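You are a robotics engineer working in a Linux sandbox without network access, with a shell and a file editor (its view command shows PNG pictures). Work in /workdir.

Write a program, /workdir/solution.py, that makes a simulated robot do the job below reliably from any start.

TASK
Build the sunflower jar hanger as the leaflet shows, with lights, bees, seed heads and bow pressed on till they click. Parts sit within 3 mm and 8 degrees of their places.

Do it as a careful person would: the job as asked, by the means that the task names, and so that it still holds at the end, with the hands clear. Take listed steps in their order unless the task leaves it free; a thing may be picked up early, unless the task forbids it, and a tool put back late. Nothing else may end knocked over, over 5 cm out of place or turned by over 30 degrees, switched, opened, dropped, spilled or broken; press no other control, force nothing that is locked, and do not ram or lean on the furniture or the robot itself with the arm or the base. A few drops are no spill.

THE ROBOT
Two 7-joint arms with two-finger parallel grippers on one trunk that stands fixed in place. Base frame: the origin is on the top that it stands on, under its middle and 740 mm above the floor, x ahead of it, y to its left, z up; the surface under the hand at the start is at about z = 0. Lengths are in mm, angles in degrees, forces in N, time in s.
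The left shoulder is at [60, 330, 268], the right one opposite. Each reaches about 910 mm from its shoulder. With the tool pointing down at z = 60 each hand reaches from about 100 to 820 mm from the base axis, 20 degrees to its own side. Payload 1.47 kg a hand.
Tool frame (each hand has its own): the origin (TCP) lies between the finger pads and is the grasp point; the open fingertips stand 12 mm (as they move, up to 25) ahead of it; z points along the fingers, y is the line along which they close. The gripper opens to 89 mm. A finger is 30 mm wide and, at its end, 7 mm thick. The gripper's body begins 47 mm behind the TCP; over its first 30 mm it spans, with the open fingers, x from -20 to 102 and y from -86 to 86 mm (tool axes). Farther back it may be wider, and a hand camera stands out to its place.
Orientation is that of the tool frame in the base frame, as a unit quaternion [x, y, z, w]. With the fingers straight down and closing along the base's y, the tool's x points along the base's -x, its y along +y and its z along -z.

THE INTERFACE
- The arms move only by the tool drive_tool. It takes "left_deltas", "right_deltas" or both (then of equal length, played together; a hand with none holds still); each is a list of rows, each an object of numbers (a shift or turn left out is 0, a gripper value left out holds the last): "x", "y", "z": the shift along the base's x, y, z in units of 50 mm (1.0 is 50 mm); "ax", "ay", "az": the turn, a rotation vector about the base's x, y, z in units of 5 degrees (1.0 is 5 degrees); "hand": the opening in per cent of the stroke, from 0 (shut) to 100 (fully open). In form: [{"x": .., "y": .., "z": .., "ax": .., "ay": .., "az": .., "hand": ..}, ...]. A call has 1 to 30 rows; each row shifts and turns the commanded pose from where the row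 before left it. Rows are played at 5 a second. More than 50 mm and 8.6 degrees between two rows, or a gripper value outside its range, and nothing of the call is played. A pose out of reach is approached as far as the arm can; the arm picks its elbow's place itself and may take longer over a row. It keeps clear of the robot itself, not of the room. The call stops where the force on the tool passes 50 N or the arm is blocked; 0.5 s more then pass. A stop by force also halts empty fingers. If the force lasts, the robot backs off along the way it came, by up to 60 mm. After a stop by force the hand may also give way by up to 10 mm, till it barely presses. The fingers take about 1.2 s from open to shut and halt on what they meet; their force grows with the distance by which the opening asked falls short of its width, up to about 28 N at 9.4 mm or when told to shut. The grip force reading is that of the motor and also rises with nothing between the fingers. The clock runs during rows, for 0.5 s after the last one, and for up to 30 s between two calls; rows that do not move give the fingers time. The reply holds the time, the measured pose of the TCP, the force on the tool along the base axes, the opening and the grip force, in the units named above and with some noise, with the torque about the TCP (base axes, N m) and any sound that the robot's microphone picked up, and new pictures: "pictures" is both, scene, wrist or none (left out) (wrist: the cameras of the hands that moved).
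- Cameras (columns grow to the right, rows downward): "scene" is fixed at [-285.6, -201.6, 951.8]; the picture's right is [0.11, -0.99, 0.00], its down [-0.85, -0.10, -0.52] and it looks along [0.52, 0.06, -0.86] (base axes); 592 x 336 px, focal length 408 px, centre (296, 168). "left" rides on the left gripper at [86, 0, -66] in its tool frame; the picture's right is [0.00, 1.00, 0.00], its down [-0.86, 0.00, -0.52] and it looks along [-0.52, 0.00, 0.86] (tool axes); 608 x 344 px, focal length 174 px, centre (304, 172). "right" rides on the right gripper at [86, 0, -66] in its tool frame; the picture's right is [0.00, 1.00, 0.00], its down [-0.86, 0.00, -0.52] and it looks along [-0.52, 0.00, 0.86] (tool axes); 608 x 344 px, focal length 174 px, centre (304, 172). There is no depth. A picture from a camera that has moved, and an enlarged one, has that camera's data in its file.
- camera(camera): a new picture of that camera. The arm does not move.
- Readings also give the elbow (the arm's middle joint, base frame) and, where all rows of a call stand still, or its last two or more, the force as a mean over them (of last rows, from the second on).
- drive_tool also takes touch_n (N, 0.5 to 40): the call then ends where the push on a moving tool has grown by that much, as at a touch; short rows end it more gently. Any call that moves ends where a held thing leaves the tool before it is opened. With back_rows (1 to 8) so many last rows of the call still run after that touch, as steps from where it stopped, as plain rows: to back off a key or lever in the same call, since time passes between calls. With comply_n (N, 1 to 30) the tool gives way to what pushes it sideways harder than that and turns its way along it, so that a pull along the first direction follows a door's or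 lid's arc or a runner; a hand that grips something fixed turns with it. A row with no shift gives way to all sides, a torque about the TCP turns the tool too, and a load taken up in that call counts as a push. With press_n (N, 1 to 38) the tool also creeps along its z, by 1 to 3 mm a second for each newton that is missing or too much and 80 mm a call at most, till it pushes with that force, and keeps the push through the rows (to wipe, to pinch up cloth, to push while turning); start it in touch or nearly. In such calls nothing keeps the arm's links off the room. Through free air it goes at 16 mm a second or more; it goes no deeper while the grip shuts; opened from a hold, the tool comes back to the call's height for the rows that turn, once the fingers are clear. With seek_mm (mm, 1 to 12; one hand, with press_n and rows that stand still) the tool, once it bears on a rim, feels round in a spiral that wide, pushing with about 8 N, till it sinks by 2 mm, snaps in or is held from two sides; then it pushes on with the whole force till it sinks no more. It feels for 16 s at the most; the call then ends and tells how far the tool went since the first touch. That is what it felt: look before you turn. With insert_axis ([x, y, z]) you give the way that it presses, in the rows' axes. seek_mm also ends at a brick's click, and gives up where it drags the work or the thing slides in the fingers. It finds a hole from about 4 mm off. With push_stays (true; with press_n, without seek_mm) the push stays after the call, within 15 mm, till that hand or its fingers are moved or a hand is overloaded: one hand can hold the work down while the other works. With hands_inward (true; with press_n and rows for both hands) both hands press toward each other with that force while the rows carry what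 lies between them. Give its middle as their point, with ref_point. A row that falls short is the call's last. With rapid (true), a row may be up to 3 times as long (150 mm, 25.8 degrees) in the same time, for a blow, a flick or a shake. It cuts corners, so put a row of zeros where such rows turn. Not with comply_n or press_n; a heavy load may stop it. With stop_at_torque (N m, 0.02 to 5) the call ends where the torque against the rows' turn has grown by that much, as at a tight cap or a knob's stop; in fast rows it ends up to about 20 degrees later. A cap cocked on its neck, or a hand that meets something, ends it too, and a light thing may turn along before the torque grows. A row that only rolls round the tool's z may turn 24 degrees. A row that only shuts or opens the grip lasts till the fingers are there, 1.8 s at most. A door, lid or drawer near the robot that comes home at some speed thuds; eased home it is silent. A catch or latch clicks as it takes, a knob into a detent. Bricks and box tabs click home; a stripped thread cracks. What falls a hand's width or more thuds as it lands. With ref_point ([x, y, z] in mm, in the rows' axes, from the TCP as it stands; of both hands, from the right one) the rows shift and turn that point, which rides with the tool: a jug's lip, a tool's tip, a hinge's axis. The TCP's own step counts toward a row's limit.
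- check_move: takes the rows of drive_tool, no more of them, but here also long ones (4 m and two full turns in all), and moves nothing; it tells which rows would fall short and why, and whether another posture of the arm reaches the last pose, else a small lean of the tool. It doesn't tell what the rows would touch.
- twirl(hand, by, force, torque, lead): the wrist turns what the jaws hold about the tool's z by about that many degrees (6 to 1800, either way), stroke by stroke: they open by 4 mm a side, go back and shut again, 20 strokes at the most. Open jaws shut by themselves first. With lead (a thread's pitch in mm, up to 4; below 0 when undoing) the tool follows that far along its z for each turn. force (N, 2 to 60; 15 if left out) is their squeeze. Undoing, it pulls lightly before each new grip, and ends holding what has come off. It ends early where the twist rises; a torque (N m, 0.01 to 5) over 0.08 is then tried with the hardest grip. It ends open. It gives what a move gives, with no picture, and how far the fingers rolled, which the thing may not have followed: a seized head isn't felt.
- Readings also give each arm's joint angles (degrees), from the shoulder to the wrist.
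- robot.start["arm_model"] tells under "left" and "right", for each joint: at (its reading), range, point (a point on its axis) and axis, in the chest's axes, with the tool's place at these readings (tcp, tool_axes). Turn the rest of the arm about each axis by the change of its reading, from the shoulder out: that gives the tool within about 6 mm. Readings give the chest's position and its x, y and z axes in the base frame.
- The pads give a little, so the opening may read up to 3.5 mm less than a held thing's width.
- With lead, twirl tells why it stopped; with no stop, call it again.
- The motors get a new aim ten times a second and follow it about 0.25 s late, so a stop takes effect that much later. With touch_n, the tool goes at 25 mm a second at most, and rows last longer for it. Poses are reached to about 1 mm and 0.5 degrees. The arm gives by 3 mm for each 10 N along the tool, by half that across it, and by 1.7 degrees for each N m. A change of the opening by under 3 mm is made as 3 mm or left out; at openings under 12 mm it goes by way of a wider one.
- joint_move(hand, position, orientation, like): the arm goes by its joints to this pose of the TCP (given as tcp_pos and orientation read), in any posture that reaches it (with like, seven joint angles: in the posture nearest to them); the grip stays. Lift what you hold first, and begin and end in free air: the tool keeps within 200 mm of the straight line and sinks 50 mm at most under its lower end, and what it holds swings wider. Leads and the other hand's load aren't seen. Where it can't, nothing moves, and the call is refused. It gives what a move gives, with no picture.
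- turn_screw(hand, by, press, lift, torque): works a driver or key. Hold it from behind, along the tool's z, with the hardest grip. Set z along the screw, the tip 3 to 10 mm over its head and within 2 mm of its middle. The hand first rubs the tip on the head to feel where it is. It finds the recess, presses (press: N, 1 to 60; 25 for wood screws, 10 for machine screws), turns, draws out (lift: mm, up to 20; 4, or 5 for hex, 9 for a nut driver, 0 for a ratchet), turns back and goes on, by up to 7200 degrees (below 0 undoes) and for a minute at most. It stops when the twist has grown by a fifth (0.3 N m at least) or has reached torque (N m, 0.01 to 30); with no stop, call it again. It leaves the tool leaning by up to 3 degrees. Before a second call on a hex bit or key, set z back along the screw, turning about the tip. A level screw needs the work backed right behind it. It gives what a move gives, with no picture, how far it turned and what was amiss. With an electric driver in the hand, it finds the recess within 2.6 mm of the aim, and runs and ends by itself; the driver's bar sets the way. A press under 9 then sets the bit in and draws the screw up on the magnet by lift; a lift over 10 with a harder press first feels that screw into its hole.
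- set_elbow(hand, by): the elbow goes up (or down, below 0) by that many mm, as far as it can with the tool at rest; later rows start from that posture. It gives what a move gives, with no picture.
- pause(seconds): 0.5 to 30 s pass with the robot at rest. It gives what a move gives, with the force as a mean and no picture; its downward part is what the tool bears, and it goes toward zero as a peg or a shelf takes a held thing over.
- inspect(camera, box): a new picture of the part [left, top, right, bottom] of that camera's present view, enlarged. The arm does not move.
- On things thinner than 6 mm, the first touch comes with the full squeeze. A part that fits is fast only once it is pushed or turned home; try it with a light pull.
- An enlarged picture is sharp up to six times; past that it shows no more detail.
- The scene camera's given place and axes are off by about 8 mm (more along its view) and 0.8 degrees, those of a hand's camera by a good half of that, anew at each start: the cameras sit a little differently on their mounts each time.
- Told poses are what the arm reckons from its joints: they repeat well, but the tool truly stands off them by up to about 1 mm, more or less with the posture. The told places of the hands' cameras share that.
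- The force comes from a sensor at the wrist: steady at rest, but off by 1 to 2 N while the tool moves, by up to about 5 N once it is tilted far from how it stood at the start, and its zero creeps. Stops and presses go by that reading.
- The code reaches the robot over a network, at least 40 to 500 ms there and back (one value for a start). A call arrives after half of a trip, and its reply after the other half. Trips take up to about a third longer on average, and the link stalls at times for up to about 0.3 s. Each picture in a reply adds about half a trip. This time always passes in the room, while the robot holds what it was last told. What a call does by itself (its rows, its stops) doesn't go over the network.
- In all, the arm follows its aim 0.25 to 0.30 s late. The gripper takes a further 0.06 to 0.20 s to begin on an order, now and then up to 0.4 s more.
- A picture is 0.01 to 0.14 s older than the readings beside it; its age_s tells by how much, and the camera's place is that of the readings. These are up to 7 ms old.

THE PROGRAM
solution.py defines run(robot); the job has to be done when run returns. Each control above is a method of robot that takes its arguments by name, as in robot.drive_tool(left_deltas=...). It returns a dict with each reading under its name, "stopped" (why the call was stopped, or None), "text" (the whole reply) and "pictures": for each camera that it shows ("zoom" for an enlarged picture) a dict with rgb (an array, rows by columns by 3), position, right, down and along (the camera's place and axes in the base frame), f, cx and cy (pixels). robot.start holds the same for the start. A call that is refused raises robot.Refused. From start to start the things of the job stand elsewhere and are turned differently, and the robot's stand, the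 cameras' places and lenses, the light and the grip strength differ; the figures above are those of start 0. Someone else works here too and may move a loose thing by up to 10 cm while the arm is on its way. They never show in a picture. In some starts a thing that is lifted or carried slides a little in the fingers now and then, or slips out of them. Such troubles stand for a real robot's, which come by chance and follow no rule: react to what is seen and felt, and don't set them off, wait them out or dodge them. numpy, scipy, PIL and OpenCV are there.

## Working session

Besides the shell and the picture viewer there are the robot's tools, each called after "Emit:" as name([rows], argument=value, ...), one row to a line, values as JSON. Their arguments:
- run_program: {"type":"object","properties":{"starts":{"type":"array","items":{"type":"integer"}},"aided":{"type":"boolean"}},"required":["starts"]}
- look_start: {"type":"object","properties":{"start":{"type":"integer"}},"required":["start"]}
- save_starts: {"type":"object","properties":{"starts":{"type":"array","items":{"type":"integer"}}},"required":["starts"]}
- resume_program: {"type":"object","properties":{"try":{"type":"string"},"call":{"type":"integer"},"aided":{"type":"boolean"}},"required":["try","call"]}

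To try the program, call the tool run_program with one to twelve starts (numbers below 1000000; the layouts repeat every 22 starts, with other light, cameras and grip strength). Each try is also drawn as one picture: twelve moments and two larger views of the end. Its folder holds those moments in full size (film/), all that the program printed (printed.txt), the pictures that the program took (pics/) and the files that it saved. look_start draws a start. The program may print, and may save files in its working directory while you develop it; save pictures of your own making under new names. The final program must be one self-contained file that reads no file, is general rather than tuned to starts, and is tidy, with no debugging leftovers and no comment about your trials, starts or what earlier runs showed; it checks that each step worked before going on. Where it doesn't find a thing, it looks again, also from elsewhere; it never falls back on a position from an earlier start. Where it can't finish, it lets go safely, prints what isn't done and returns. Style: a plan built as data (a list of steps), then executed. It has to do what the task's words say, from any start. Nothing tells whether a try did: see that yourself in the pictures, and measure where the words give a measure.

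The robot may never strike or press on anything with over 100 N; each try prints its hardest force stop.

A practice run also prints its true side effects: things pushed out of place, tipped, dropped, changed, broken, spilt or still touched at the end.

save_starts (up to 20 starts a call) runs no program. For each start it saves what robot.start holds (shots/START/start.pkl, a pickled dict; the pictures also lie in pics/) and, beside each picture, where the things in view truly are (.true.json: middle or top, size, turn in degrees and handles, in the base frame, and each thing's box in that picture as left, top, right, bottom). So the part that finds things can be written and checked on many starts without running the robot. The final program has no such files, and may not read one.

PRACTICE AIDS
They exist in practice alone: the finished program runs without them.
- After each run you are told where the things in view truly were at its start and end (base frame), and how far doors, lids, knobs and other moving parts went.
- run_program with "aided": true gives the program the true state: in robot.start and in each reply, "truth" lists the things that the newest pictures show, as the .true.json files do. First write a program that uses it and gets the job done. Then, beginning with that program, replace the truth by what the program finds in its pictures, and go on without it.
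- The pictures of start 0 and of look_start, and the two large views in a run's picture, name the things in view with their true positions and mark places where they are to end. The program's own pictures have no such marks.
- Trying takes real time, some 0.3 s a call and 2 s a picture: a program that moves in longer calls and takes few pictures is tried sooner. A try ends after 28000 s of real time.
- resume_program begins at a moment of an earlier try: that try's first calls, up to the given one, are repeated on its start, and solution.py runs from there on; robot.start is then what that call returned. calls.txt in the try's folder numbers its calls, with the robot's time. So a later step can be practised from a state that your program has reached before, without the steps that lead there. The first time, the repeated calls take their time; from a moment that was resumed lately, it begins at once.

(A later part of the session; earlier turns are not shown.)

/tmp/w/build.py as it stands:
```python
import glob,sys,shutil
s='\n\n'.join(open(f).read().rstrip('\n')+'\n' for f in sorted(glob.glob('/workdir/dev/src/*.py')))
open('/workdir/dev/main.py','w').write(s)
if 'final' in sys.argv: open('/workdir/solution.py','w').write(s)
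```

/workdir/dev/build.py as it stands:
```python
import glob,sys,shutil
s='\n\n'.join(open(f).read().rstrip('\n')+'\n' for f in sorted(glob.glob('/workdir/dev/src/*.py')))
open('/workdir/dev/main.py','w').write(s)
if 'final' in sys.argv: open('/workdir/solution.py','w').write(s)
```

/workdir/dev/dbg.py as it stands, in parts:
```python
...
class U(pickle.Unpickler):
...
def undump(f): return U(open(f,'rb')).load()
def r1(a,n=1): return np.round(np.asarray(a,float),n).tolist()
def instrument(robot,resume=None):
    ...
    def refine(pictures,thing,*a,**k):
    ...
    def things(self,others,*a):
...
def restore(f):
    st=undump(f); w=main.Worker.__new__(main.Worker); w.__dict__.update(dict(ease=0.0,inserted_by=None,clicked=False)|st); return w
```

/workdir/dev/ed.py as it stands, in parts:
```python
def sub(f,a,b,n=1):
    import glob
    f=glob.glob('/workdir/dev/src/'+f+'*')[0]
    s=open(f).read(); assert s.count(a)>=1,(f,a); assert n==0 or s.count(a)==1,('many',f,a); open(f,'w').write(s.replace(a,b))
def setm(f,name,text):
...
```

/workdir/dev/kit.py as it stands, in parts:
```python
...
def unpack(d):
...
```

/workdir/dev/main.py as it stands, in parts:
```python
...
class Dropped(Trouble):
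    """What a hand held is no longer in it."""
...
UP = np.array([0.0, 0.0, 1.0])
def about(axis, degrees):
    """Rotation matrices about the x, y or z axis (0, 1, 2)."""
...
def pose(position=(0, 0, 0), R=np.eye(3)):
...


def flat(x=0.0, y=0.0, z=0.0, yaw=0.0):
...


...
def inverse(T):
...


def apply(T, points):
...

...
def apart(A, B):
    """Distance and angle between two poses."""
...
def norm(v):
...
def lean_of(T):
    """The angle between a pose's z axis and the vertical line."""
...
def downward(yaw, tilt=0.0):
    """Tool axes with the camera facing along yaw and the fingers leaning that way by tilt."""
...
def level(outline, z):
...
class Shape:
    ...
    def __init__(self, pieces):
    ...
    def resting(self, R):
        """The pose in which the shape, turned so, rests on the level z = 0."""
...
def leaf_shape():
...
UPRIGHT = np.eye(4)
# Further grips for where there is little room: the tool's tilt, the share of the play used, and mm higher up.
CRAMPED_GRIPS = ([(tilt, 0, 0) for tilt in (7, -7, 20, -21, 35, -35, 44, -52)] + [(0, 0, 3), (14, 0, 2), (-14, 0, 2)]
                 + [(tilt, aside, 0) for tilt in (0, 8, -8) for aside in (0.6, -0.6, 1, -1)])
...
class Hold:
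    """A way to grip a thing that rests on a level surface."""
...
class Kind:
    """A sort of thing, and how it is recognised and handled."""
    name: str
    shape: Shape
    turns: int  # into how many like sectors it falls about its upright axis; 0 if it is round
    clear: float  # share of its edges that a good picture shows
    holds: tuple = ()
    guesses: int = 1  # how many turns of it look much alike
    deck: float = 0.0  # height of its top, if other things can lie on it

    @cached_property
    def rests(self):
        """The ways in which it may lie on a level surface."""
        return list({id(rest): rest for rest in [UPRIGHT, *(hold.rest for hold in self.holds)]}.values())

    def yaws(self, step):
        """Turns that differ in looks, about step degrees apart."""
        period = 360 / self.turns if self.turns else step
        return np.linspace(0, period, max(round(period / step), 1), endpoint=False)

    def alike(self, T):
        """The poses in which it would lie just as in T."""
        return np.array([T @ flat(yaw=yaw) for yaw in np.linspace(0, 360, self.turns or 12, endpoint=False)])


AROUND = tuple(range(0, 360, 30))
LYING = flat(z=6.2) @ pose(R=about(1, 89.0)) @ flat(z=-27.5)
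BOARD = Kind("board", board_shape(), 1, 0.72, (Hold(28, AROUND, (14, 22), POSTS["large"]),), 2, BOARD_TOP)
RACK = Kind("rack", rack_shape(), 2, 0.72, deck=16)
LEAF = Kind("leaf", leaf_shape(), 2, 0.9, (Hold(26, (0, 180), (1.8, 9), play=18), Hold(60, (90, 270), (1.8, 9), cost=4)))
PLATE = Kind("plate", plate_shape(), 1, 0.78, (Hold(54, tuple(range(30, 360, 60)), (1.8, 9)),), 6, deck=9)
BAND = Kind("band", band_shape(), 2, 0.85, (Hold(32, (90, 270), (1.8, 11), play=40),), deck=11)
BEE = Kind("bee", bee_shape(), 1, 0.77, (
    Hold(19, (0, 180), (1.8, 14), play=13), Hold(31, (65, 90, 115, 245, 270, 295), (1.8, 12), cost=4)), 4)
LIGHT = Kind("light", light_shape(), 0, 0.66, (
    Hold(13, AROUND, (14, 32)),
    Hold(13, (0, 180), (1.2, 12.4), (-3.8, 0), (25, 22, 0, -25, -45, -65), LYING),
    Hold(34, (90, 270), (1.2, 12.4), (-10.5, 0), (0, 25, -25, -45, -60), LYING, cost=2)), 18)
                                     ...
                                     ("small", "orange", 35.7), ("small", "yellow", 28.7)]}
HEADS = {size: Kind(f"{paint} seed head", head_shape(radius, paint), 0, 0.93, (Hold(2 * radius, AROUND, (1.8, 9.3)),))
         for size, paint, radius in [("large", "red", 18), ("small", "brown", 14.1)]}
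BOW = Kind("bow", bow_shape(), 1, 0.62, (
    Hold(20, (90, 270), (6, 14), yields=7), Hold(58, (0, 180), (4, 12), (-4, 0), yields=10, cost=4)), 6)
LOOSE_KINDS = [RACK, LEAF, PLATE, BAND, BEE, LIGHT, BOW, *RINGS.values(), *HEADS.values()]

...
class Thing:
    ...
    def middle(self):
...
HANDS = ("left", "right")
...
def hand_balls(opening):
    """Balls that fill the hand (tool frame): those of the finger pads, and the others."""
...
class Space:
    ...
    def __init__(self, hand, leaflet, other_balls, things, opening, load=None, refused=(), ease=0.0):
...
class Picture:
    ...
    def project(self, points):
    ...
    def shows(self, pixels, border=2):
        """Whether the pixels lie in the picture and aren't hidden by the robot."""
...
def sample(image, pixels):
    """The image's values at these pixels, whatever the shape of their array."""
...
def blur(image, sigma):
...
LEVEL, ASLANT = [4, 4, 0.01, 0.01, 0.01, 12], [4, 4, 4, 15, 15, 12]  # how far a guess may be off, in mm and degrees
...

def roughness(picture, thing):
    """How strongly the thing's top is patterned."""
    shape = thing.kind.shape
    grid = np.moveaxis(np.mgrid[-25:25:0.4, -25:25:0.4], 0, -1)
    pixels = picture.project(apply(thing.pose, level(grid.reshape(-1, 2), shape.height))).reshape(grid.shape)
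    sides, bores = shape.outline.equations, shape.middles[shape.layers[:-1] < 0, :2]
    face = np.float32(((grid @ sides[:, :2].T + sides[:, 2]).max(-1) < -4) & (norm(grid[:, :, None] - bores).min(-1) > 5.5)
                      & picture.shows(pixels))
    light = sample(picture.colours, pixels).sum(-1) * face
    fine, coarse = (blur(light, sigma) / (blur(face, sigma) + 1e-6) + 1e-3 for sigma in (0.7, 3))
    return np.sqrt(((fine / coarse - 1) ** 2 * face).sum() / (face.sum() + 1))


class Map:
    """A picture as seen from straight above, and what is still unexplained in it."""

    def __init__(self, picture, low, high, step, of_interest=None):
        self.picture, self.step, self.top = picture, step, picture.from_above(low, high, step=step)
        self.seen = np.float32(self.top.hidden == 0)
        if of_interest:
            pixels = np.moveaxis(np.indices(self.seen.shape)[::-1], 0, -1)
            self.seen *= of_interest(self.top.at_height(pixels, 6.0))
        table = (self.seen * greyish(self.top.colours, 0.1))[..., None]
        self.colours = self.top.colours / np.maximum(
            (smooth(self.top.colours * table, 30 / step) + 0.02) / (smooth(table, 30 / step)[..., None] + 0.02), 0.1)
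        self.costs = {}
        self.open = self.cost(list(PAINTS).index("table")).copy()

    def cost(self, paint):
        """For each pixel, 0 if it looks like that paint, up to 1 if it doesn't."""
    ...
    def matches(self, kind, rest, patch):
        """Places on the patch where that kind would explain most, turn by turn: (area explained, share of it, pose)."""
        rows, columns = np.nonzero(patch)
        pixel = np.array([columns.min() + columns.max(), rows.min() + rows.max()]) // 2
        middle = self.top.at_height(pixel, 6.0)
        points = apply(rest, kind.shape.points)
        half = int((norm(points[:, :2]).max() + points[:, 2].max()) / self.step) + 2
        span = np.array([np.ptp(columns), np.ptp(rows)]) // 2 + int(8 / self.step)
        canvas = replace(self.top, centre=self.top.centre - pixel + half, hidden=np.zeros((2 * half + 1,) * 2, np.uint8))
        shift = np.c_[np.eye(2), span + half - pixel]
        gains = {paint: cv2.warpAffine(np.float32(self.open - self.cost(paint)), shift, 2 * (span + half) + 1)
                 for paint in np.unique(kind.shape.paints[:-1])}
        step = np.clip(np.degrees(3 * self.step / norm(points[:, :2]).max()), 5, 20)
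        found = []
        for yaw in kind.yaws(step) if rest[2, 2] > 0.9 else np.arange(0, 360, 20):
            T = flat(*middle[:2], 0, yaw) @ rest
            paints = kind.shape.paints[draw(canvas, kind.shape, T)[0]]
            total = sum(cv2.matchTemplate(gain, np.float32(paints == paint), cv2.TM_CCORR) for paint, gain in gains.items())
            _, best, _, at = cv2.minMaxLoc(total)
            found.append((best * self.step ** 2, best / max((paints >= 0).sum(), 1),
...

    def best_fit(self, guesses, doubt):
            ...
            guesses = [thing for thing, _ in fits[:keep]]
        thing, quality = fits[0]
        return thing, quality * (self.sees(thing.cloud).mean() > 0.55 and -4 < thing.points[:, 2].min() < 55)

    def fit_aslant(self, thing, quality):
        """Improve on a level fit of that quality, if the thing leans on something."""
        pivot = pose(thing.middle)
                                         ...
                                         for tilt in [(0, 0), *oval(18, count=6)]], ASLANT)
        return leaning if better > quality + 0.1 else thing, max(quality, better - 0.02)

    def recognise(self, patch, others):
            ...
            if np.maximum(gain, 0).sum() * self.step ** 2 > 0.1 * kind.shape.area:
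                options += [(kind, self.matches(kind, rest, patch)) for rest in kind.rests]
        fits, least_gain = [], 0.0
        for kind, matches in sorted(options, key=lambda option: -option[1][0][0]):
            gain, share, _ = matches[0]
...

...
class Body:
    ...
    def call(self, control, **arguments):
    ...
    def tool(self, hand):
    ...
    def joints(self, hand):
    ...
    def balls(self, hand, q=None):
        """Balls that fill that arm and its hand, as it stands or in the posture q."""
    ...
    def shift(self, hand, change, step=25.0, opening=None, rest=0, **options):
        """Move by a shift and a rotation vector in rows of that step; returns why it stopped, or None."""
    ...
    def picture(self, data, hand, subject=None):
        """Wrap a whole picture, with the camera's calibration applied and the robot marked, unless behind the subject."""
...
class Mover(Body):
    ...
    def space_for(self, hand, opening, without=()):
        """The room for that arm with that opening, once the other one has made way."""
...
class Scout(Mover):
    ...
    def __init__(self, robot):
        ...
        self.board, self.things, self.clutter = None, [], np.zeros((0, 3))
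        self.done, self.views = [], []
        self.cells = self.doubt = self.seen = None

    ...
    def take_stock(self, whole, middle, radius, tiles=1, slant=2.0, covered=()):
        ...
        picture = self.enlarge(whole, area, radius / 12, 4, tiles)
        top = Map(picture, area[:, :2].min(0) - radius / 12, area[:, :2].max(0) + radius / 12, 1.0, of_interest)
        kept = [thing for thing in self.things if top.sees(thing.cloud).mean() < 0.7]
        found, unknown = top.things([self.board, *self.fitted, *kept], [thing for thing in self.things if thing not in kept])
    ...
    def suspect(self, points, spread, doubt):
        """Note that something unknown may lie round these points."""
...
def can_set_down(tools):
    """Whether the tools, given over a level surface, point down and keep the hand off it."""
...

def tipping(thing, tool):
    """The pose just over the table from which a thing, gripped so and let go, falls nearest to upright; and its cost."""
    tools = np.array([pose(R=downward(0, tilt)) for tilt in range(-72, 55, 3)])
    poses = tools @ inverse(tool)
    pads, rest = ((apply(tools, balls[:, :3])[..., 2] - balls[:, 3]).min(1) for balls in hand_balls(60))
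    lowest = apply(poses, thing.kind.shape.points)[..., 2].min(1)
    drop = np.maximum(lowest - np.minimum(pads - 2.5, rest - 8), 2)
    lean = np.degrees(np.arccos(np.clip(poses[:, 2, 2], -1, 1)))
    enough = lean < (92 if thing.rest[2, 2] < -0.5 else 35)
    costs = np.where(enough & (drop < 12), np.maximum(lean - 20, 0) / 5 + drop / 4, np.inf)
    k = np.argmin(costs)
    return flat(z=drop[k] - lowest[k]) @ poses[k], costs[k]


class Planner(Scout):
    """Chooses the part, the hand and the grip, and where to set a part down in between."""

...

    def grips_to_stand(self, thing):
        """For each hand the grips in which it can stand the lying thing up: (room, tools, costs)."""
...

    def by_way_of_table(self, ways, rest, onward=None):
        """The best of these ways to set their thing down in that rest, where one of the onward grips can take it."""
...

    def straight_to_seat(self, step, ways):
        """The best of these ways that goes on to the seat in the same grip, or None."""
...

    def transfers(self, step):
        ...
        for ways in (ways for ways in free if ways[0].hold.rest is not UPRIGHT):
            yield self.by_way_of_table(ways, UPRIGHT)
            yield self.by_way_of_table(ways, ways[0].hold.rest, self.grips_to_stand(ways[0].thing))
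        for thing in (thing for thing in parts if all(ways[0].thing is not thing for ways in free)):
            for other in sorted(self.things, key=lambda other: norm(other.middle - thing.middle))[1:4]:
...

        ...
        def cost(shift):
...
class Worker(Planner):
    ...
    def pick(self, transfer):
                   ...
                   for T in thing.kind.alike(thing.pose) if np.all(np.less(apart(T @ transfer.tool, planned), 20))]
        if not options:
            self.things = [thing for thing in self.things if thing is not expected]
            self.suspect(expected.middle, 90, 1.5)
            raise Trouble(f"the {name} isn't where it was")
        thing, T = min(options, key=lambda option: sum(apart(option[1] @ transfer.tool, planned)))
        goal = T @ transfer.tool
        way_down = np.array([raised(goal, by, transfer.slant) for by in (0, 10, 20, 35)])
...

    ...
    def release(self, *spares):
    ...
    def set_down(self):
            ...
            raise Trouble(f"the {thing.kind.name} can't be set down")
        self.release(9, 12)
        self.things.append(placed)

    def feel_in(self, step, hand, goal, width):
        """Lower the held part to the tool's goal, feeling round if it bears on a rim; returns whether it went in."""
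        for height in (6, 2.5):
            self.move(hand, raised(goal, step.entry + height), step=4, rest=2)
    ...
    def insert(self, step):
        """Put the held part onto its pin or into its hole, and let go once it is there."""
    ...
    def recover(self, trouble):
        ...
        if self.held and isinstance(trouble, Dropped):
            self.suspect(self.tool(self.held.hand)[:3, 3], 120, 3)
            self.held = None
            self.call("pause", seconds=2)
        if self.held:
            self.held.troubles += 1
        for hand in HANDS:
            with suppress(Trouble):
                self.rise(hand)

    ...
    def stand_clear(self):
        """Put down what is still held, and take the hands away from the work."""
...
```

```bash
cd /workdir; cat > /tmp/e.py <<'E'
import sys; sys.path.insert(0,'/workdir/dev')
from ed import *
sub('10','''    deck: float = 0.0  # height of its top, if other things can lie on it
''','''    deck: float = 0.0  # height of its top, if other things can lie on it
    patterned: bool = False  # whether only a pattern tells its top from its underside
''')
sub('10','''AROUND = tuple(range(0, 360, 30))
''','''def fallen_holds(kind, sides=(), across=()):
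    """Ways to grip a thing that lies on its back, or on one of these sides with the fingers across these widths."""
    tilts, back = (0, 20, -20, 36, -45, -64), kind.shape.resting(about(0, 180.0))
    holds = [replace(hold, band=(1.8, kind.shape.height), tilts=tilts, rest=back, cost=0) for hold in kind.holds]
    for rest in map(kind.shape.resting, about(0, sides)):
        at = apply(rest, 0.6 * kind.shape.height * UP)
        holds += [Hold(width, (yaw, yaw + 180), (max(at[2] - 11, 1.8), at[2] + 4), at[:2], tilts, rest) for width, yaw in across]
    return tuple(holds)


AROUND = tuple(range(0, 360, 30))
''')
sub('10','''LEAF = Kind("leaf", leaf_shape(), 2, 0.9, (Hold(26, (0, 180), (1.8, 9), play=18), Hold(60, (90, 270), (1.8, 9), cost=4)))''',
'''LEAF = Kind("leaf", leaf_shape(), 2, 0.9, (
    Hold(26, (0, 180), (1.8, 9), play=18), Hold(60, (90, 270), (1.8, 9), cost=4)), patterned=True)''')
sub('10','play=40),), deck=11)','play=40),), deck=11, patterned=True)')
sub('10','''(1.8, 9.3)),))
''','''(1.8, 9.3)),),
                    patterned=True)
''')
sub('10','''LOOSE_KINDS = [''','''for flat_part in (LEAF, PLATE, BAND):
    flat_part.holds += fallen_holds(flat_part)
for head in HEADS.values():
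    head.holds += fallen_holds(head, [90], [(head.holds[0].width, 90)])
BEE.holds += fallen_holds(BEE, [90, -90], [(31, 90), (15, 0)])
LOOSE_KINDS = [''')
sub('10','''    def yaws(self, step):''','''    def yaws(self, step):''')
# finding
sub('50','''    def __init__(self, picture, low, high, step, of_interest=None):
''','''    def __init__(self, picture, low, high, step, of_interest=None, fallen=()):
        self.fallen = fallen  # the kinds that may lie any way up
''')
sub('50','''for rest in kind.rests]
''','''for rest in kind.rests
                            if kind in self.fallen or rest is UPRIGHT or rest is LYING]
''')
sub('50','''for yaw in kind.yaws(step) if rest[2, 2] > 0.9 else''','''for yaw in kind.yaws(step) if abs(rest[2, 2]) > 0.9 else''')
sub('50','''        thing, quality = fits[0]
''','''        thing, quality = fits[0]
        if thing.kind in self.fallen and thing.kind.patterned and abs(thing.pose[2, 2]) > 0.7:
            thing = right_way_up(self.picture, thing)
''')
setm('50','roughness','''
def right_way_up(picture, thing):
    """The thing top up if a pattern shows on its upper face, else on its back."""
    shape = thing.kind.shape
    over = shape.resting(about(0, 180.0))
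    T = thing.pose if thing.pose[2, 2] > 0 else thing.pose @ over
    grid = np.moveaxis(np.mgrid[-25:25:0.4, -25:25:0.4], 0, -1)
    pixels = picture.project(apply(T, level(grid.reshape(-1, 2), shape.height))).reshape(grid.shape)
    sides, bores = shape.outline.equations, shape.middles[shape.layers[:-1] < 0, :2]
    face = np.float32(((grid @ sides[:, :2].T + sides[:, 2]).max(-1) < -4) & (norm(grid[:, :, None] - bores).min(-1) > 5.5)
                      & picture.shows(pixels))
    light = sample(picture.colours, pixels).sum(-1) * face
    fine, coarse = (blur(light, sigma) / (blur(face, sigma) + 1e-6) + 1e-3 for sigma in (0.7, 3))
    plain = ((fine / coarse - 1) ** 2 * face).sum() < 0.018 ** 2 * face.sum()
    return Thing(thing.kind, T @ over if plain else T)
''')
sub('75','''        self.done, self.views = [], []
''','''        self.done, self.views, self.fallen = [], [], set()
''')
sub('75','''        top = Map(picture, area[:, :2].min(0) - radius / 12, area[:, :2].max(0) + radius / 12, 1.0, of_interest)
''','''        top = Map(picture, area[:, :2].min(0) - radius / 12, area[:, :2].max(0) + radius / 12, 1.0, of_interest, self.fallen)
''')
setm('80','tipping','''
def tipping(thing, tool):
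    """The pose just over the table from which a thing, gripped so and let go, falls upright or onto its side; and its cost."""
    shape, on_back = thing.kind.shape, thing.rest[2, 2] < -0.5
    tools = np.array([pose(R=downward(0, tilt)) for tilt in range(-72, 55, 2)])
    poses = tools @ inverse(tool)
    pads, rest = ((apply(tools, balls[:, :3])[..., 2] - balls[:, 3]).min(1) for balls in hand_balls(40))
    lowest = apply(poses, shape.points)[..., 2].min(1)
    drop = np.maximum(lowest - np.minimum(pads - 2.5, rest - 8), 2)
    lean = np.degrees(np.arccos(np.clip(poses[:, 2, 2], -1, 1)))
    balance = np.degrees(np.arctan2((shape.points @ np.cross(tool[:3, 1], UP)).max(), shape.height / 2))
    costs = np.where(lean < balance - (4 if on_back else 25), lean / 10,
                     np.where(on_back & (np.abs(lean - 90) < 1.5), 12, np.inf)) + np.where(drop < 13, drop / 2, np.inf)
    k = np.argmin(costs)
    return flat(z=drop[k] - lowest[k]) @ poses[k], costs[k]
''')
setm('80','grips_to_stand','''
    def grips_to_right(self, thing):
        """For each hand the grips in which it can stand the lying thing up or tip it over: (room, tools, costs)."""
        onward = []
        for hold in (hold for hold in thing.kind.holds if hold.rest is thing.rest):
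            tools = hold.tools()[can_set_down(hold.tools()) | np.isfinite([tipping(thing, tool)[1] for tool in hold.tools()])]
            onward += [(self.space_for(hand, hold.width + 12, (thing,)), tools, lean_of(thing.rest @ tools) / 15)
                       for hand in HANDS if len(tools)]
        return onward
''')
sub('80','''    def straight_to_seat(''','''    def tip_over(self, ways):
        """The best of these ways to turn their thing, which lies on its back or side, toward upright."""
        options = sorted(((way, *tipping(way.thing, way.tool)) for way in ways), key=lambda option: option[0].cost + 2 * option[2])
        return next(filter(None, (self.by_way_of_table([way], T) for way, T, cost in options[:4] if np.isfinite(cost))), None)

    def straight_to_seat(''')
sub('80','''            yield self.by_way_of_table(ways, UPRIGHT)
            yield self.by_way_of_table(ways, ways[0].hold.rest, self.grips_to_stand(ways[0].thing))
''','''            yield self.by_way_of_table(ways, UPRIGHT) or self.tip_over(ways)
            yield self.by_way_of_table(ways, ways[0].hold.rest, self.grips_to_right(ways[0].thing))
''')
sub('90','''        self.release(9, 12)
        self.things.append(placed)
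''','''        self.release(9, 12)
        if np.allclose(placed.pose[2], placed.rest[2]):
            self.things.append(placed)
        else:
            self.suspect(placed.middle, 70, 3)
''')
sub('90','''        if not options:
            self.things = [thing for thing in self.things if thing is not expected]
            self.suspect(expected.middle, 90, 1.5)
''','''        if not options:
            self.things = [thing for thing in self.things if thing is not expected]
            if not any(thing.kind is expected.kind and norm(thing.middle - expected.middle) < 40 for thing in self.things):
                self.suspect(expected.middle, 90, 1.5)
                self.refused[hand].append(transfer.posture)
''')
sub('90','''            self.suspect(self.tool(self.held.hand)[:3, 3], 120, 3)
            self.held = None
''','''            self.suspect(self.tool(self.held.hand)[:3, 3], 120, 3)
            self.fallen.add(self.held.thing.kind)
            self.held = None
''')
sub('90','''        if self.held:
            self.held.troubles += 1
        for hand in HANDS:''','''        if self.held:
            self.held.troubles += 1
            self.refused[self.held.hand].append(self.joints(self.held.hand))
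        for hand in HANDS:''')
E
python3 /tmp/e.py; python3 dev/build.py; sed -i 's/dict(ease=0.0,inserted_by=None,clicked=False)/dict(ease=0.0,inserted_by=None,clicked=False,fallen=set())/' dev/dbg.py
cat > /tmp/a.py <<'E'
import sys; sys.path.insert(0,'/workdir/dev')
from dbg import *
for k in (LEAF,PLATE,BAND,BEE,*HEADS.values(),LIGHT):
  for h in k.holds:
    if h.rest is UPRIGHT: continue
    th=Thing(k,h.rest); out={}
    for T in h.tools():
        P,c=tipping(th,T); W=h.rest@T; tilt=round(float(lean_of(W)*np.sign(W[2,0])*-1)); 
        if can_set_down(T[None])[0]: out[tilt,'exact']=1
        elif np.isfinite(c): out[tilt,'lean%.0f drop%.0f'%(np.degrees(np.arccos(P[2,2])),apply(P,k.shape.points)[:,2].min())]=1
    print(k.name,h.width,h.rest[2].round(1),list(out))
for f in sorted(glob.glob('/workdir/runs/032_start*/flip*_*.pkl'))+['/workdir/runs/031_start10/st/%s_stock.pkl'%n for n in('0458','0473','0479')]:
    d=undump(f); p=unpack(d['pics'][0]); k=d.get('kind',BEE); c=d['middle']; t0=time.time()
    m=Map(p,c[:2]-100,c[:2]+100,1.0,None,{k}); th=[t for t in m.things([])[0] if t.kind is k]
    print(f[18:],k.name,[(t.middle.round(0),t.pose[2,:3].round(2),'q%.2f'%refine([p],t,LEVEL,(1,))[1]) for t in th],'%.1fs'%(time.time()-t0))
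E
python3 /tmp/a.py
```

```text
leaf 26 [ 0.  0. -1.  9.] [(20, 'lean90 drop3'), (36, 'lean76 drop2'), (-45, 'lean91 drop2'), (-64, 'lean72 drop2')]
leaf 60 [ 0.  0. -1.  9.] [(36, 'lean90 drop13'), (-64, 'lean90 drop8')]
plate 54 [ 0.  0. -1.  9.] [(20, 'lean90 drop3'), (36, 'lean76 drop2'), (-45, 'lean91 drop2'), (-64, 'lean74 drop2')]
band 32 [ 0.  0. -1. 11.] [(20, 'lean90 drop2'), (36, 'lean72 drop2'), (-45, 'lean81 drop2'), (-64, 'lean62 drop2')]
bee 19 [ 0.   0.  -1.  14.7] [(36, 'lean90 drop6'), (-45, 'lean91 drop13'), (-64, 'lean90 drop4')]
bee 31 [ 0.   0.  -1.  14.7] [(36, 'lean90 drop11'), (36, 'lean90 drop13'), (36, 'lean90 drop12'), (-64, 'lean90 drop11'), (-64, 'lean90 drop10')]
bee 31 [0.  1.  0.  9.6] [(0, 'lean26 drop6'), (20, 'lean26 drop5'), (-20, 'lean26 drop13'), (36, 'lean26 drop4'), (-45, 'lean27 drop2'), (-64, 'lean20 drop2')]
bee 15 [0.  1.  0.  9.6] []
bee 31 [ 0.  -1.   0.   9.6] [(0, 'lean26 drop6'), (20, 'lean26 drop5'), (-20, 'lean26 drop13'), (36, 'lean26 drop4'), (-45, 'lean27 drop2'), (-64, 'lean20 drop2')]
bee 15 [ 0.  -1.   0.   9.6] []
red seed head 36 [ 0.  0. -1. 12.] [(20, 'lean90 drop13'), (36, 'lean90 drop5'), (-45, 'lean91 drop11'), (-64, 'lean90 drop2')]
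red seed head 36 [ 0.  1.  0. 18.] [(0, 'lean38 drop3'), (0, 'lean46 drop9'), (20, 'lean30 drop2'), (-20, 'lean44 drop2'), (-20, 'lean30 drop2'), (36, 'lean28 drop2'), (-45, 'lean25 drop2'), (-64, 'lean22 drop2')]
brown seed head 28.2 [ 0.  0. -1. 12.] [(36, 'lean90 drop9'), (-64, 'lean90 drop5')]
brown seed head 28.2 [ 0.   1.   0.  14.1] [(0, 'lean26 drop7'), (20, 'lean34 drop2'), (-20, 'lean40 drop11'), (-20, 'lean34 drop2'), (36, 'lean30 drop2'), (-45, 'lean27 drop2'), (-64, 'lean24 drop2')]
light 13 [-1.   0.   0.   5.7] [(25, 'exact'), (22, 'exact'), (-65, 'exact')]
light 34 [-1.   0.   0.   5.7] []
start17/flip0_0.pkl bee [(array([570., 247.,   7.]), array([ 0., -0.,  1.]), 'q0.98')] 0.4s
start17/flip0_1.pkl bee [(array([570., 246.,   7.]), array([ 0., -0.,  1.]), 'q0.96')] 0.4s
start17/flip2_0.pkl bee [(array([618.,  68.,  10.]), array([0., 1., 0.]), 'q0.90')] 1.1s
start17/flip2_1.pkl bee [(array([619.,  67.,   8.]), array([0.14, 0.99, 0.03]), 'q0.98')] 1.1s
start17/flip3_0.pkl red seed head [(array([ 231., -583.,    6.]), array([ 0., -0.,  1.]), 'q1.02')] 0.9s
start17/flip3_1.pkl red seed head [(array([ 231., -582.,    6.]), array([-0., -0.,  1.]), 'q1.04')] 0.9s
start17/flip5_0.pkl plate [(array([230., 121.,   4.]), array([ 0.,  0., -1.]), 'q1.08')] 1.6s
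start17/flip5_1.pkl plate [(array([231., 121.,   4.]), array([ 0.,  0., -1.]), 'q1.13')] 1.8s
start17/flip8_0.pkl leaf [(array([ 508., -549.,    5.]), array([-0.,  0., -1.]), 'q0.91')] 1.8s
start17/flip8_1.pkl leaf [(array([ 507., -548.,    4.]), array([ 0.,  0., -1.]), 'q1.02')] 1.6s
start17/flip9_0.pkl band [(array([  71., -144.,    6.]), array([-0., -0., -1.]), 'q0.99')] 1.2s
start17/flip9_1.pkl band [(array([  71., -144.,    6.]), array([ 0.,  0., -1.]), 'q1.00')] 1.2s
start19/flip0_0.pkl bee [(array([143.,  85.,   7.]), array([-0.,  0.,  1.]), 'q1.06')] 1.6s
start19/flip0_1.pkl bee [(array([142.,  85.,   7.]), array([ 0., -0.,  1.]), 'q1.05')] 2.0s
start19/flip1_0.pkl bee [(array([225., 213.,   8.]), array([ 0.13,  0.99, -0.04]), 'q1.08')] 1.1s
start19/flip1_1.pkl bee [(array([226., 213.,   8.]), array([ 0.15,  0.99, -0.  ]), 'q0.99')] 1.4s
start19/flip2_0.pkl bee [(array([  88., -241.,    8.]), array([ 0.14, -0.99, -0.02]), 'q0.87')] 1.3s
start19/flip2_1.pkl bee [(array([  88., -241.,    8.]), array([ 0.14, -0.99, -0.03]), 'q0.89')] 1.3s
start19/flip3_0.pkl red seed head [(array([ 178., -635.,    6.]), array([ 0.,  0., -1.]), 'q0.98')] 0.6s
start19/flip3_1.pkl red seed head [(array([ 178., -635.,    6.]), array([ 0.,  0., -1.]), 'q0.99')] 0.6s
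start19/flip5_0.pkl plate [(array([545., 167.,   4.]), array([ 0.,  0., -1.]), 'q1.13')] 1.5s
start19/flip5_1.pkl plate [(array([546., 167.,   4.]), array([ 0., -0., -1.]), 'q1.13')] 1.6s
start19/flip9_0.pkl band [(array([ 261., -727.,    6.]), array([ 0., -0., -1.]), 'q0.98')] 1.5s
start19/flip9_1.pkl band [(array([ 260., -727.,    6.]), array([ 0., -0., -1.]), 'q0.91')] 1.5s
start10/st/0458_stock.pkl bee [(array([464., -30.,   7.]), array([ 0.,  0., -1.]), 'q1.03')] 3.3s
start10/st/0473_stock.pkl bee [(array([465., -30.,   7.]), array([-0.,  0., -1.]), 'q1.09')] 2.9s
start10/st/0479_stock.pkl bee [(array([465., -29.,   7.]), array([ 0., -0., -1.]), 'q1.02')] 3.0s
```

```bash
cd /workdir; cat > /tmp/e.py <<'E'
import sys; sys.path.insert(0,'/workdir/dev')
from ed import *
sub('50','''        return leaning if better > quality + 0.1 else thing, max(quality, better - 0.02)
''','''        leans = apart(leaning.pose, thing.pose)[1] > 10 or abs(leaning.middle[2] - thing.middle[2]) > 3.5
        return leaning if leans and better > quality + 0.1 else thing, max(quality, better - 0.02)
''')
sub('10','[(0, 0, 3), (14, 0, 2), (-14, 0, 2)]','[(0, 0, 3), (0, 0, 5.5), (14, 0, 2), (-14, 0, 2)]')
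E
python3 /tmp/e.py; python3 dev/build.py
cat > dev/x_drop.py <<'E'
"experiment: the whole job with drops put in"
import sys; sys.path.insert(0,'/workdir/dev')
import dbg, main
from dbg import *
P_LIFT,P_SEAT,P_FLIP=0.08,0.3,0.6
def run(robot):
    rng=np.random.default_rng(int(abs(robot.start['left_tcp_pos'][0]*10))+SEED); W=main.Worker; count={}
    def drop(w,where,tilt):
        h=w.held; n=count[h.thing.kind.name,len(w.done)]=count.get((h.thing.kind.name,len(w.done)),0)+1
        if n>1: return
        if tilt:
            T=w.tool(h.hand); axis=T[:3,1]*np.sign(rng.normal()) if rng.random()<.3 else T[:3,0]*np.sign(rng.normal())
            w.shift(h.hand,[0,0,35]); w.shift(h.hand,[0,0,0,*(axis*tilt)],touch_n=8)
        v=rng.normal(0,9,2)
        w.call('drive_tool',**{h.hand+'_deltas':[dict(x=v[0]/50,y=v[1]/50,hand=min((h.hold.width+16)/.889,100))]*2+[{}]*2})
        main.print(f'INJECT: {h.thing.kind.name} {where} tilt {tilt:.0f} at {r1(w.tool(h.hand)[:3,3],0)}')
        raise Dropped('injected')
    oldpick,oldcarry,oldout=W.pick,W.carry,W.carry_out
    def pick(w,t):
        oldpick(w,t)
        small=t.thing.kind in (BEE,LEAF,*HEADS.values())
        if rng.random()<P_LIFT*(3 if small else 1): drop(w,'lift',rng.uniform(35,55)*small*(rng.random()<P_FLIP))
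    def carry(w,poses):
        k=oldcarry(w,poses)
        if w.held.spot is None and rng.random()<P_SEAT:
            w.shift(w.held.hand,[0,0,-rng.uniform(0,20)]); drop(w,'seat',0)
        return k
    def carry_out(w,step):
        try: oldout(w,step)
        except Trouble as e:
            main.print(f'Stopped {e}')
            if w.held: w.stand_clear()
            w.inserted_by=None
    W.pick,W.carry,W.carry_out=pick,carry,carry_out
    dbg.instrument(robot)
SEED=0
E
cp dev/x_drop.py solution.py
```

```text
(no output)
```

Emit:
run_program(starts=[10,18,17,7,12,19], aided=true)

```text
start 10: the program ran to its end; ended at 2127 s after 1624 calls; force stops 0; side effects: none; picture: runs/033_start10/film.png
truly, at the start (base frame, mm): jar shaped board middle [279.0, -208.0, 27.0], turned -95.0 degrees; wooden leaf middle [474.0, -338.0, 5.0], turned 71.0 degrees; wooden leaf middle [550.0, -650.0, 5.0], turned 123.0 degrees; wooden leaf middle [448.0, -175.0, 5.0], turned -57.0 degrees; large orange petal ring middle [176.0, -742.0, 6.0], turned 121.0 degrees; large yellow petal ring middle [424.0, -530.0, 6.0], turned 83.0 degrees; small orange petal ring middle [362.0, -628.0, 6.0], turned -89.0 degrees; small yellow petal ring middle [361.0, -761.0, 6.0], turned -174.0 degrees; raffia band middle [250.0, 38.0, 6.0], turned -72.0 degrees; welcome plate middle [493.0, 296.0, 5.0], turned -14.0 degrees; peg light middle [453.0, 315.0, 6.0], turned -176.0 degrees; peg light middle [450.0, 161.0, 6.0], turned 92.0 degrees; peg light middle [388.0, 325.0, 6.0], turned -150.0 degrees; peg light middle [200.0, 57.0, 6.0], turned 93.0 degrees; peg light middle [215.0, 292.0, 6.0], turned 41.0 degrees; resin bee middle [215.0, 174.0, 7.0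], turned -87.0 degrees
truly, at the end (base frame, mm): jar shaped board middle [310.0, -200.0, 27.0], turned -95.0 degrees; wooden leaf middle [249.0, -239.0, 17.0], turned -80.0 degrees; wooden leaf middle [321.0, -335.0, 17.0], turned 147.0 degrees; wooden leaf middle [368.0, -282.0, 17.0], turned -75.0 degrees; large orange petal ring middle [344.0, -215.0, 28.0], turned -143.0 degrees; large yellow petal ring middle [345.0, -215.0, 40.0], turned 125.0 degrees; small orange petal ring middle [270.0, -297.0, 28.0], turned -19.0 degrees; small yellow petal ring middle [270.0, -297.0, 40.0], turned 146.0 degrees; raffia band middle [321.0, -71.0, 18.0], turned -95.0 degrees; welcome plate middle [264.0, -124.0, 17.0], turned -4.0 degrees; peg light middle [397.0, -161.0, 21.0], turned 74.0 degrees; peg light middle [397.0, -253.0, 21.0], turned 40.0 degrees; peg light middle [225.0, -179.0, 21.0], turned -166.0 degrees; peg light middle [215.0, -274.0, 21.0], turned -23.0 degrees; peg light middle [378.0, -352.0, 21.0], turned -108.0 degrees; resin bee middle [271.0, -184.0, 20.0], turned 86.0 degrees

start 18: the program ran to its end; ended at 1878 s after 1393 calls; force stops 0; side effects: none; picture: runs/033_start18/film.png
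truly, at the start (base frame, mm): jar shaped board middle [316.0, 270.0, 27.0], turned -174.0 degrees; wooden leaf middle [102.0, 30.0, 5.0], turned 110.0 degrees; wooden leaf middle [615.0, -112.0, 5.0], turned 127.0 degrees; wooden leaf middle [479.0, 38.0, 5.0], turned -113.0 degrees; large orange petal ring middle [378.0, 63.0, 6.0], turned 159.0 degrees; large yellow petal ring middle [427.0, -58.0, 6.0], turned -173.0 degrees; small orange petal ring middle [319.0, -255.0, 6.0], turned 144.0 degrees; small yellow petal ring middle [474.0, -163.0, 6.0], turned 72.0 degrees; raffia band middle [314.0, 430.0, 6.0], turned -86.0 degrees; welcome plate middle [211.0, 507.0, 5.0], turned -15.0 degrees; peg light middle [538.0, 464.0, 6.0], turned -12.0 degrees; peg light middle [541.0, 521.0, 6.0], turned -23.0 degrees; peg light middle [434.0, 481.0, 6.0], turned 154.0 degrees; peg light middle [249.0, 628.0, 6.0], turned -174.0 degrees; peg light middle [222.0, 519.0, 15.0], turned 46.0 degrees; resin bee middle [440.0, 669.0, 7.0], turned 127.0 degrees
truly, at the end (base frame, mm): jar shaped board middle [333.0, 274.0, 27.0], turned -177.0 degrees; wooden leaf middle [202.0, 244.0, 17.0], turned 65.0 degrees; wooden leaf middle [287.0, 330.0, 17.0], turned -162.0 degrees; wooden leaf middle [260.0, 206.0, 17.0], turned 24.0 degrees; large orange petal ring middle [324.0, 238.0, 28.0], turned 177.0 degrees; large yellow petal ring middle [324.0, 238.0, 40.0], turned -137.0 degrees; small orange petal ring middle [233.0, 301.0, 28.0], turned 16.0 degrees; small yellow petal ring middle [233.0, 301.0, 40.0], turned 132.0 degrees; raffia band middle [463.0, 281.0, 18.0], turned -177.0 degrees; welcome plate middle [404.0, 330.0, 17.0], turned -87.0 degrees; peg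 light middle [193.0, 186.0, 21.0], turned 50.0 degrees; peg light middle [344.0, 360.0, 21.0], turned 111.0 degrees; peg light middle [248.0, 357.0, 21.0], turned 109.0 degrees; peg light middle [293.0, 180.0, 21.0], turned 49.0 degrees; peg light middle [385.0, 192.0, 21.0], turned -9.0 degrees; resin bee middle [186.0, 342.0, 20.0], turned 3.0 degrees
Not done: red seed head, brown seed head

start 17: the program ran to its end; ended at 3956 s after 4007 calls; force stops 0; side effects: none; picture: runs/033_start17/film.png
truly, at the start (base frame, mm): jar shaped board middle [343.0, -191.0, 27.0], turned -90.0 degrees; wooden leaf middle [188.0, -400.0, 5.0], turned -47.0 degrees; wooden leaf middle [161.0, -515.0, 5.0], turned 176.0 degrees; wooden leaf middle [479.0, -591.0, 5.0], turned -91.0 degrees; large orange petal ring middle [284.0, -459.0, 6.0], turned 3.0 degrees; large yellow petal ring middle [375.0, -573.0, 6.0], turned 176.0 degrees; small orange petal ring middle [377.0, -735.0, 6.0], turned -157.0 degrees; small yellow petal ring middle [419.0, -429.0, 6.0], turned -45.0 degrees; raffia band middle [364.0, 23.0, 6.0], turned -95.0 degrees; welcome plate middle [229.0, 139.0, 5.0], turned -90.0 degrees; peg light middle [436.0, 120.0, 6.0], turned -171.0 degrees; peg light middle [537.0, 291.0, 6.0], turned 114.0 degrees; peg light middle [165.0, -51.0, 6.0], turned -178.0 degrees; peg light middle [237.0, 324.0, 6.0], turned 68.0 degrees; peg light middle [317.0, 234.0, 6.0], turned -149.0 degrees; resin bee middle [443.0, 193.0, 7.0], turned -110.0 degrees
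truly, at the end (base frame, mm): jar shaped board middle [241.0, -26.0, 27.0], turned -45.0 degrees; wooden leaf middle [351.0, -104.0, 17.0], turned 16.0 degrees; wooden leaf middle [341.0, -34.0, 17.0], turned 157.0 degrees; wooden leaf middle [231.0, -98.0, 17.0], turned -30.0 degrees; large orange petal ring middle [264.0, -48.0, 24.0], turned 63.0 degrees; large yellow petal ring middle [536.0, 173.0, 6.0], turned -48.0 degrees; small orange petal ring middle [477.0, -548.0, 6.0], turned -133.0 degrees; small yellow petal ring middle [331.0, -128.0, 18.0], turned 121.0 degrees; raffia band middle [237.0, 244.0, 6.0], turned 30.0 degrees; welcome plate middle [153.0, -12.0, 17.0], turned 45.0 degrees; peg light middle [337.0, 7.0, 21.0], turned -122.0 degrees; peg light middle [401.0, -71.0, 21.0], turned -119.0 degrees; peg light middle [237.0, -145.0, 21.0], turned 30.0 degrees; peg light middle [170.0, -76.0, 21.0], turned -30.0 degrees; resin bee middle [204.0, -45.0, 20.0], turned 135.0 degrees; resin bee middle [289.0, -180.0, 20.0], turned 135.0 degrees
Not done: large orange ring, small orange ring, large yellow

start 7: the program ran to its end; ended at 3725 s after 3685 calls; force stops 0; side effects: jar large seeds on the floor; picture: runs/033_start7/film.png
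truly, at the start (base frame, mm): jar shaped board middle [348.0, -193.0, 27.0], turned -90.0 degrees; wooden leaf middle [176.0, -316.0, 5.0], turned -76.0 degrees; wooden leaf middle [386.0, -551.0, 5.0], turned 100.0 degrees; wooden leaf middle [411.0, -424.0, 5.0], turned -92.0 degrees; large orange petal ring middle [290.0, -471.0, 6.0], turned 23.0 degrees; large yellow petal ring middle [591.0, -596.0, 6.0], turned 55.0 degrees; small orange petal ring middle [465.0, -516.0, 6.0], turned 174.0 degrees; small yellow petal ring middle [484.0, -421.0, 6.0], turned -86.0 degrees; raffia band middle [505.0, 77.0, 6.0], turned 92.0 degrees; welcome plate middle [512.0, 279.0, 5.0], turned -17.0 degrees; peg light middle [516.0, 278.0, 15.0], turned -108.0 degrees; peg light middle [451.0, 165.0, 6.0], turned 115.0 degrees; peg light middle [489.0, -42.0, 6.0], turned -42.0 degrees; peg light middle [107.0, 35.0, 6.0], turned 104.0 degrees; peg light middle [179.0, -14.0, 6.0], turned 46.0 degrees; resin bee middle [319.0, 292.0, 7.0], turned 121.0 degrees
truly, at the end (base frame, mm): jar shaped board middle [349.0, -195.0, 27.0], turned -90.0 degrees; wooden leaf middle [291.0, -238.0, 17.0], turned 105.0 degrees; wooden leaf middle [370.0, -328.0, 17.0], turned 152.0 degrees; wooden leaf middle [413.0, -272.0, 17.0], turned -70.0 degrees; large orange petal ring middle [385.0, -206.0, 28.0], turned 115.0 degrees; large yellow petal ring middle [385.0, -206.0, 40.0], turned 102.0 degrees; small orange petal ring middle [317.0, -294.0, 28.0], turned -142.0 degrees; small yellow petal ring middle [317.0, -294.0, 40.0], turned -77.0 degrees; raffia band middle [350.0, -65.0, 18.0], turned 90.0 degrees; welcome plate middle [297.0, -121.0, 17.0], turned -1.0 degrees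; peg light middle [433.0, -149.0, 21.0], turned -136.0 degrees; resin bee middle [309.0, -182.0, 20.0], turned 89.0 degrees; resin bee middle [364.0, -134.0, 20.0], turned 89.0 degrees; resin bee middle [272.0, -338.0, 20.0], turned 91.0 degrees; brown seed head middle [316.0, -294.0, 52.0], turned 38.0 degrees; gingham bow middle [392.0, -77.0, 31.0], turned -88.0 degrees
Not done: light 5, red seed head

start 12: the program ran to its end; ended at 2154 s after 1623 calls; force stops 0; side effects: none; picture: runs/033_start12/film.png
truly, at the start (base frame, mm): jar shaped board middle [253.0, -134.0, 27.0], turned 179.0 degrees; wooden leaf middle [466.0, -345.0, 5.0], turned 83.0 degrees; wooden leaf middle [177.0, -367.0, 5.0], turned 53.0 degrees; wooden leaf middle [497.0, -731.0, 5.0], turned 6.0 degrees; large orange petal ring middle [391.0, -584.0, 6.0], turned -63.0 degrees; large yellow petal ring middle [552.0, -531.0, 6.0], turned -3.0 degrees; small orange petal ring middle [367.0, -374.0, 6.0], turned 17.0 degrees; small yellow petal ring middle [484.0, -433.0, 6.0], turned 85.0 degrees; raffia band middle [390.0, 10.0, 6.0], turned -88.0 degrees; welcome plate middle [568.0, 95.0, 5.0], turned 157.0 degrees; peg light middle [550.0, 299.0, 6.0], turned 35.0 degrees; peg light middle [253.0, 310.0, 6.0], turned 150.0 degrees; peg light middle [436.0, 232.0, 6.0], turned -177.0 degrees; peg light middle [223.0, 48.0, 6.0], turned 165.0 degrees; peg light middle [497.0, -116.0, 6.0], turned 132.0 degrees; resin bee middle [479.0, 207.0, 7.0], turned -161.0 degrees
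truly, at the end (base frame, mm): jar shaped board middle [222.0, -124.0, 27.0], turned -180.0 degrees; wooden leaf middle [89.0, -146.0, 17.0], turned 62.0 degrees; wooden leaf middle [145.0, -188.0, 17.0], turned 20.0 degrees; wooden leaf middle [179.0, -66.0, 17.0], turned -165.0 degrees; large orange petal ring middle [211.0, -160.0, 28.0], turned -50.0 degrees; large yellow petal ring middle [211.0, -160.0, 40.0], turned 14.0 degrees; small orange petal ring middle [123.0, -92.0, 28.0], turned 97.0 degrees; small yellow petal ring middle [176.0, -92.0, 22.0], turned 10.0 degrees; raffia band middle [352.0, -124.0, 18.0], turned -180.0 degrees; welcome plate middle [295.0, -72.0, 17.0], turned -90.0 degrees; peg light middle [177.0, -215.0, 21.0], turned -154.0 degrees; peg light middle [141.0, -36.0, 21.0], turned 18.0 degrees; peg light middle [77.0, -204.0, 21.0], turned -159.0 degrees; peg light middle [237.0, -38.0, 21.0], turned -75.0 degrees; peg light middle [269.0, -208.0, 21.0], turned 45.0 degrees; resin bee middle [235.0, -84.0, 20.0], turned 0.0 degrees
Not done: small yellow ring, red seed head, brown seed head

start 19: the program ran to its end; ended at 4885 s after 4127 calls; force stops 0; side effects: none; picture: runs/033_start19/film.png
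truly, at the start (base frame, mm): jar shaped board middle [326.0, -197.0, 27.0], turned -92.0 degrees; wooden leaf middle [279.0, -456.0, 5.0], turned -86.0 degrees; wooden leaf middle [390.0, -455.0, 5.0], turned 175.0 degrees; wooden leaf middle [153.0, -501.0, 5.0], turned -39.0 degrees; large orange petal ring middle [307.0, -583.0, 6.0], turned 5.0 degrees; large yellow petal ring middle [595.0, -493.0, 6.0], turned -112.0 degrees; small orange petal ring middle [386.0, -755.0, 6.0], turned -109.0 degrees; small yellow petal ring middle [479.0, -540.0, 6.0], turned -14.0 degrees; raffia band middle [323.0, 22.0, 6.0], turned -88.0 degrees; welcome plate middle [585.0, 125.0, 5.0], turned -49.0 degrees; peg light middle [446.0, 30.0, 6.0], turned 117.0 degrees; peg light middle [433.0, 247.0, 6.0], turned -158.0 degrees; peg light middle [501.0, 274.0, 6.0], turned 50.0 degrees; peg light middle [479.0, -113.0, 6.0], turned -54.0 degrees; peg light middle [107.0, -70.0, 6.0], turned -145.0 degrees; resin bee middle [468.0, 86.0, 7.0], turned 153.0 degrees
truly, at the end (base frame, mm): jar shaped board middle [326.0, -200.0, 27.0], turned -92.0 degrees; wooden leaf middle [342.0, -334.0, 17.0], turned -31.0 degrees; wooden leaf middle [387.0, -280.0, 17.0], turned -72.0 degrees; wooden leaf middle [267.0, -241.0, 17.0], turned 103.0 degrees; large orange petal ring middle [361.0, -213.0, 28.0], turned 88.0 degrees; large yellow petal ring middle [362.0, -213.0, 40.0], turned -79.0 degrees; small orange petal ring middle [284.0, -332.0, 28.0], turned 168.0 degrees; small yellow petal ring middle [290.0, -298.0, 39.0], turned 24.0 degrees; raffia band middle [331.0, -71.0, 18.0], turned -92.0 degrees; welcome plate middle [276.0, -125.0, 17.0], turned -2.0 degrees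; peg light middle [415.0, -249.0, 21.0], turned 72.0 degrees; peg light middle [400.0, -349.0, 21.0], turned 9.0 degrees; peg light middle [412.0, -157.0, 21.0], turned 38.0 degrees; peg light middle [235.0, -278.0, 21.0], turned 72.0 degrees; resin bee middle [244.0, -340.0, 20.0], turned 88.0 degrees; resin bee middle [342.0, -140.0, 20.0], turned 88.0 degrees
Not done: small orange ring
```

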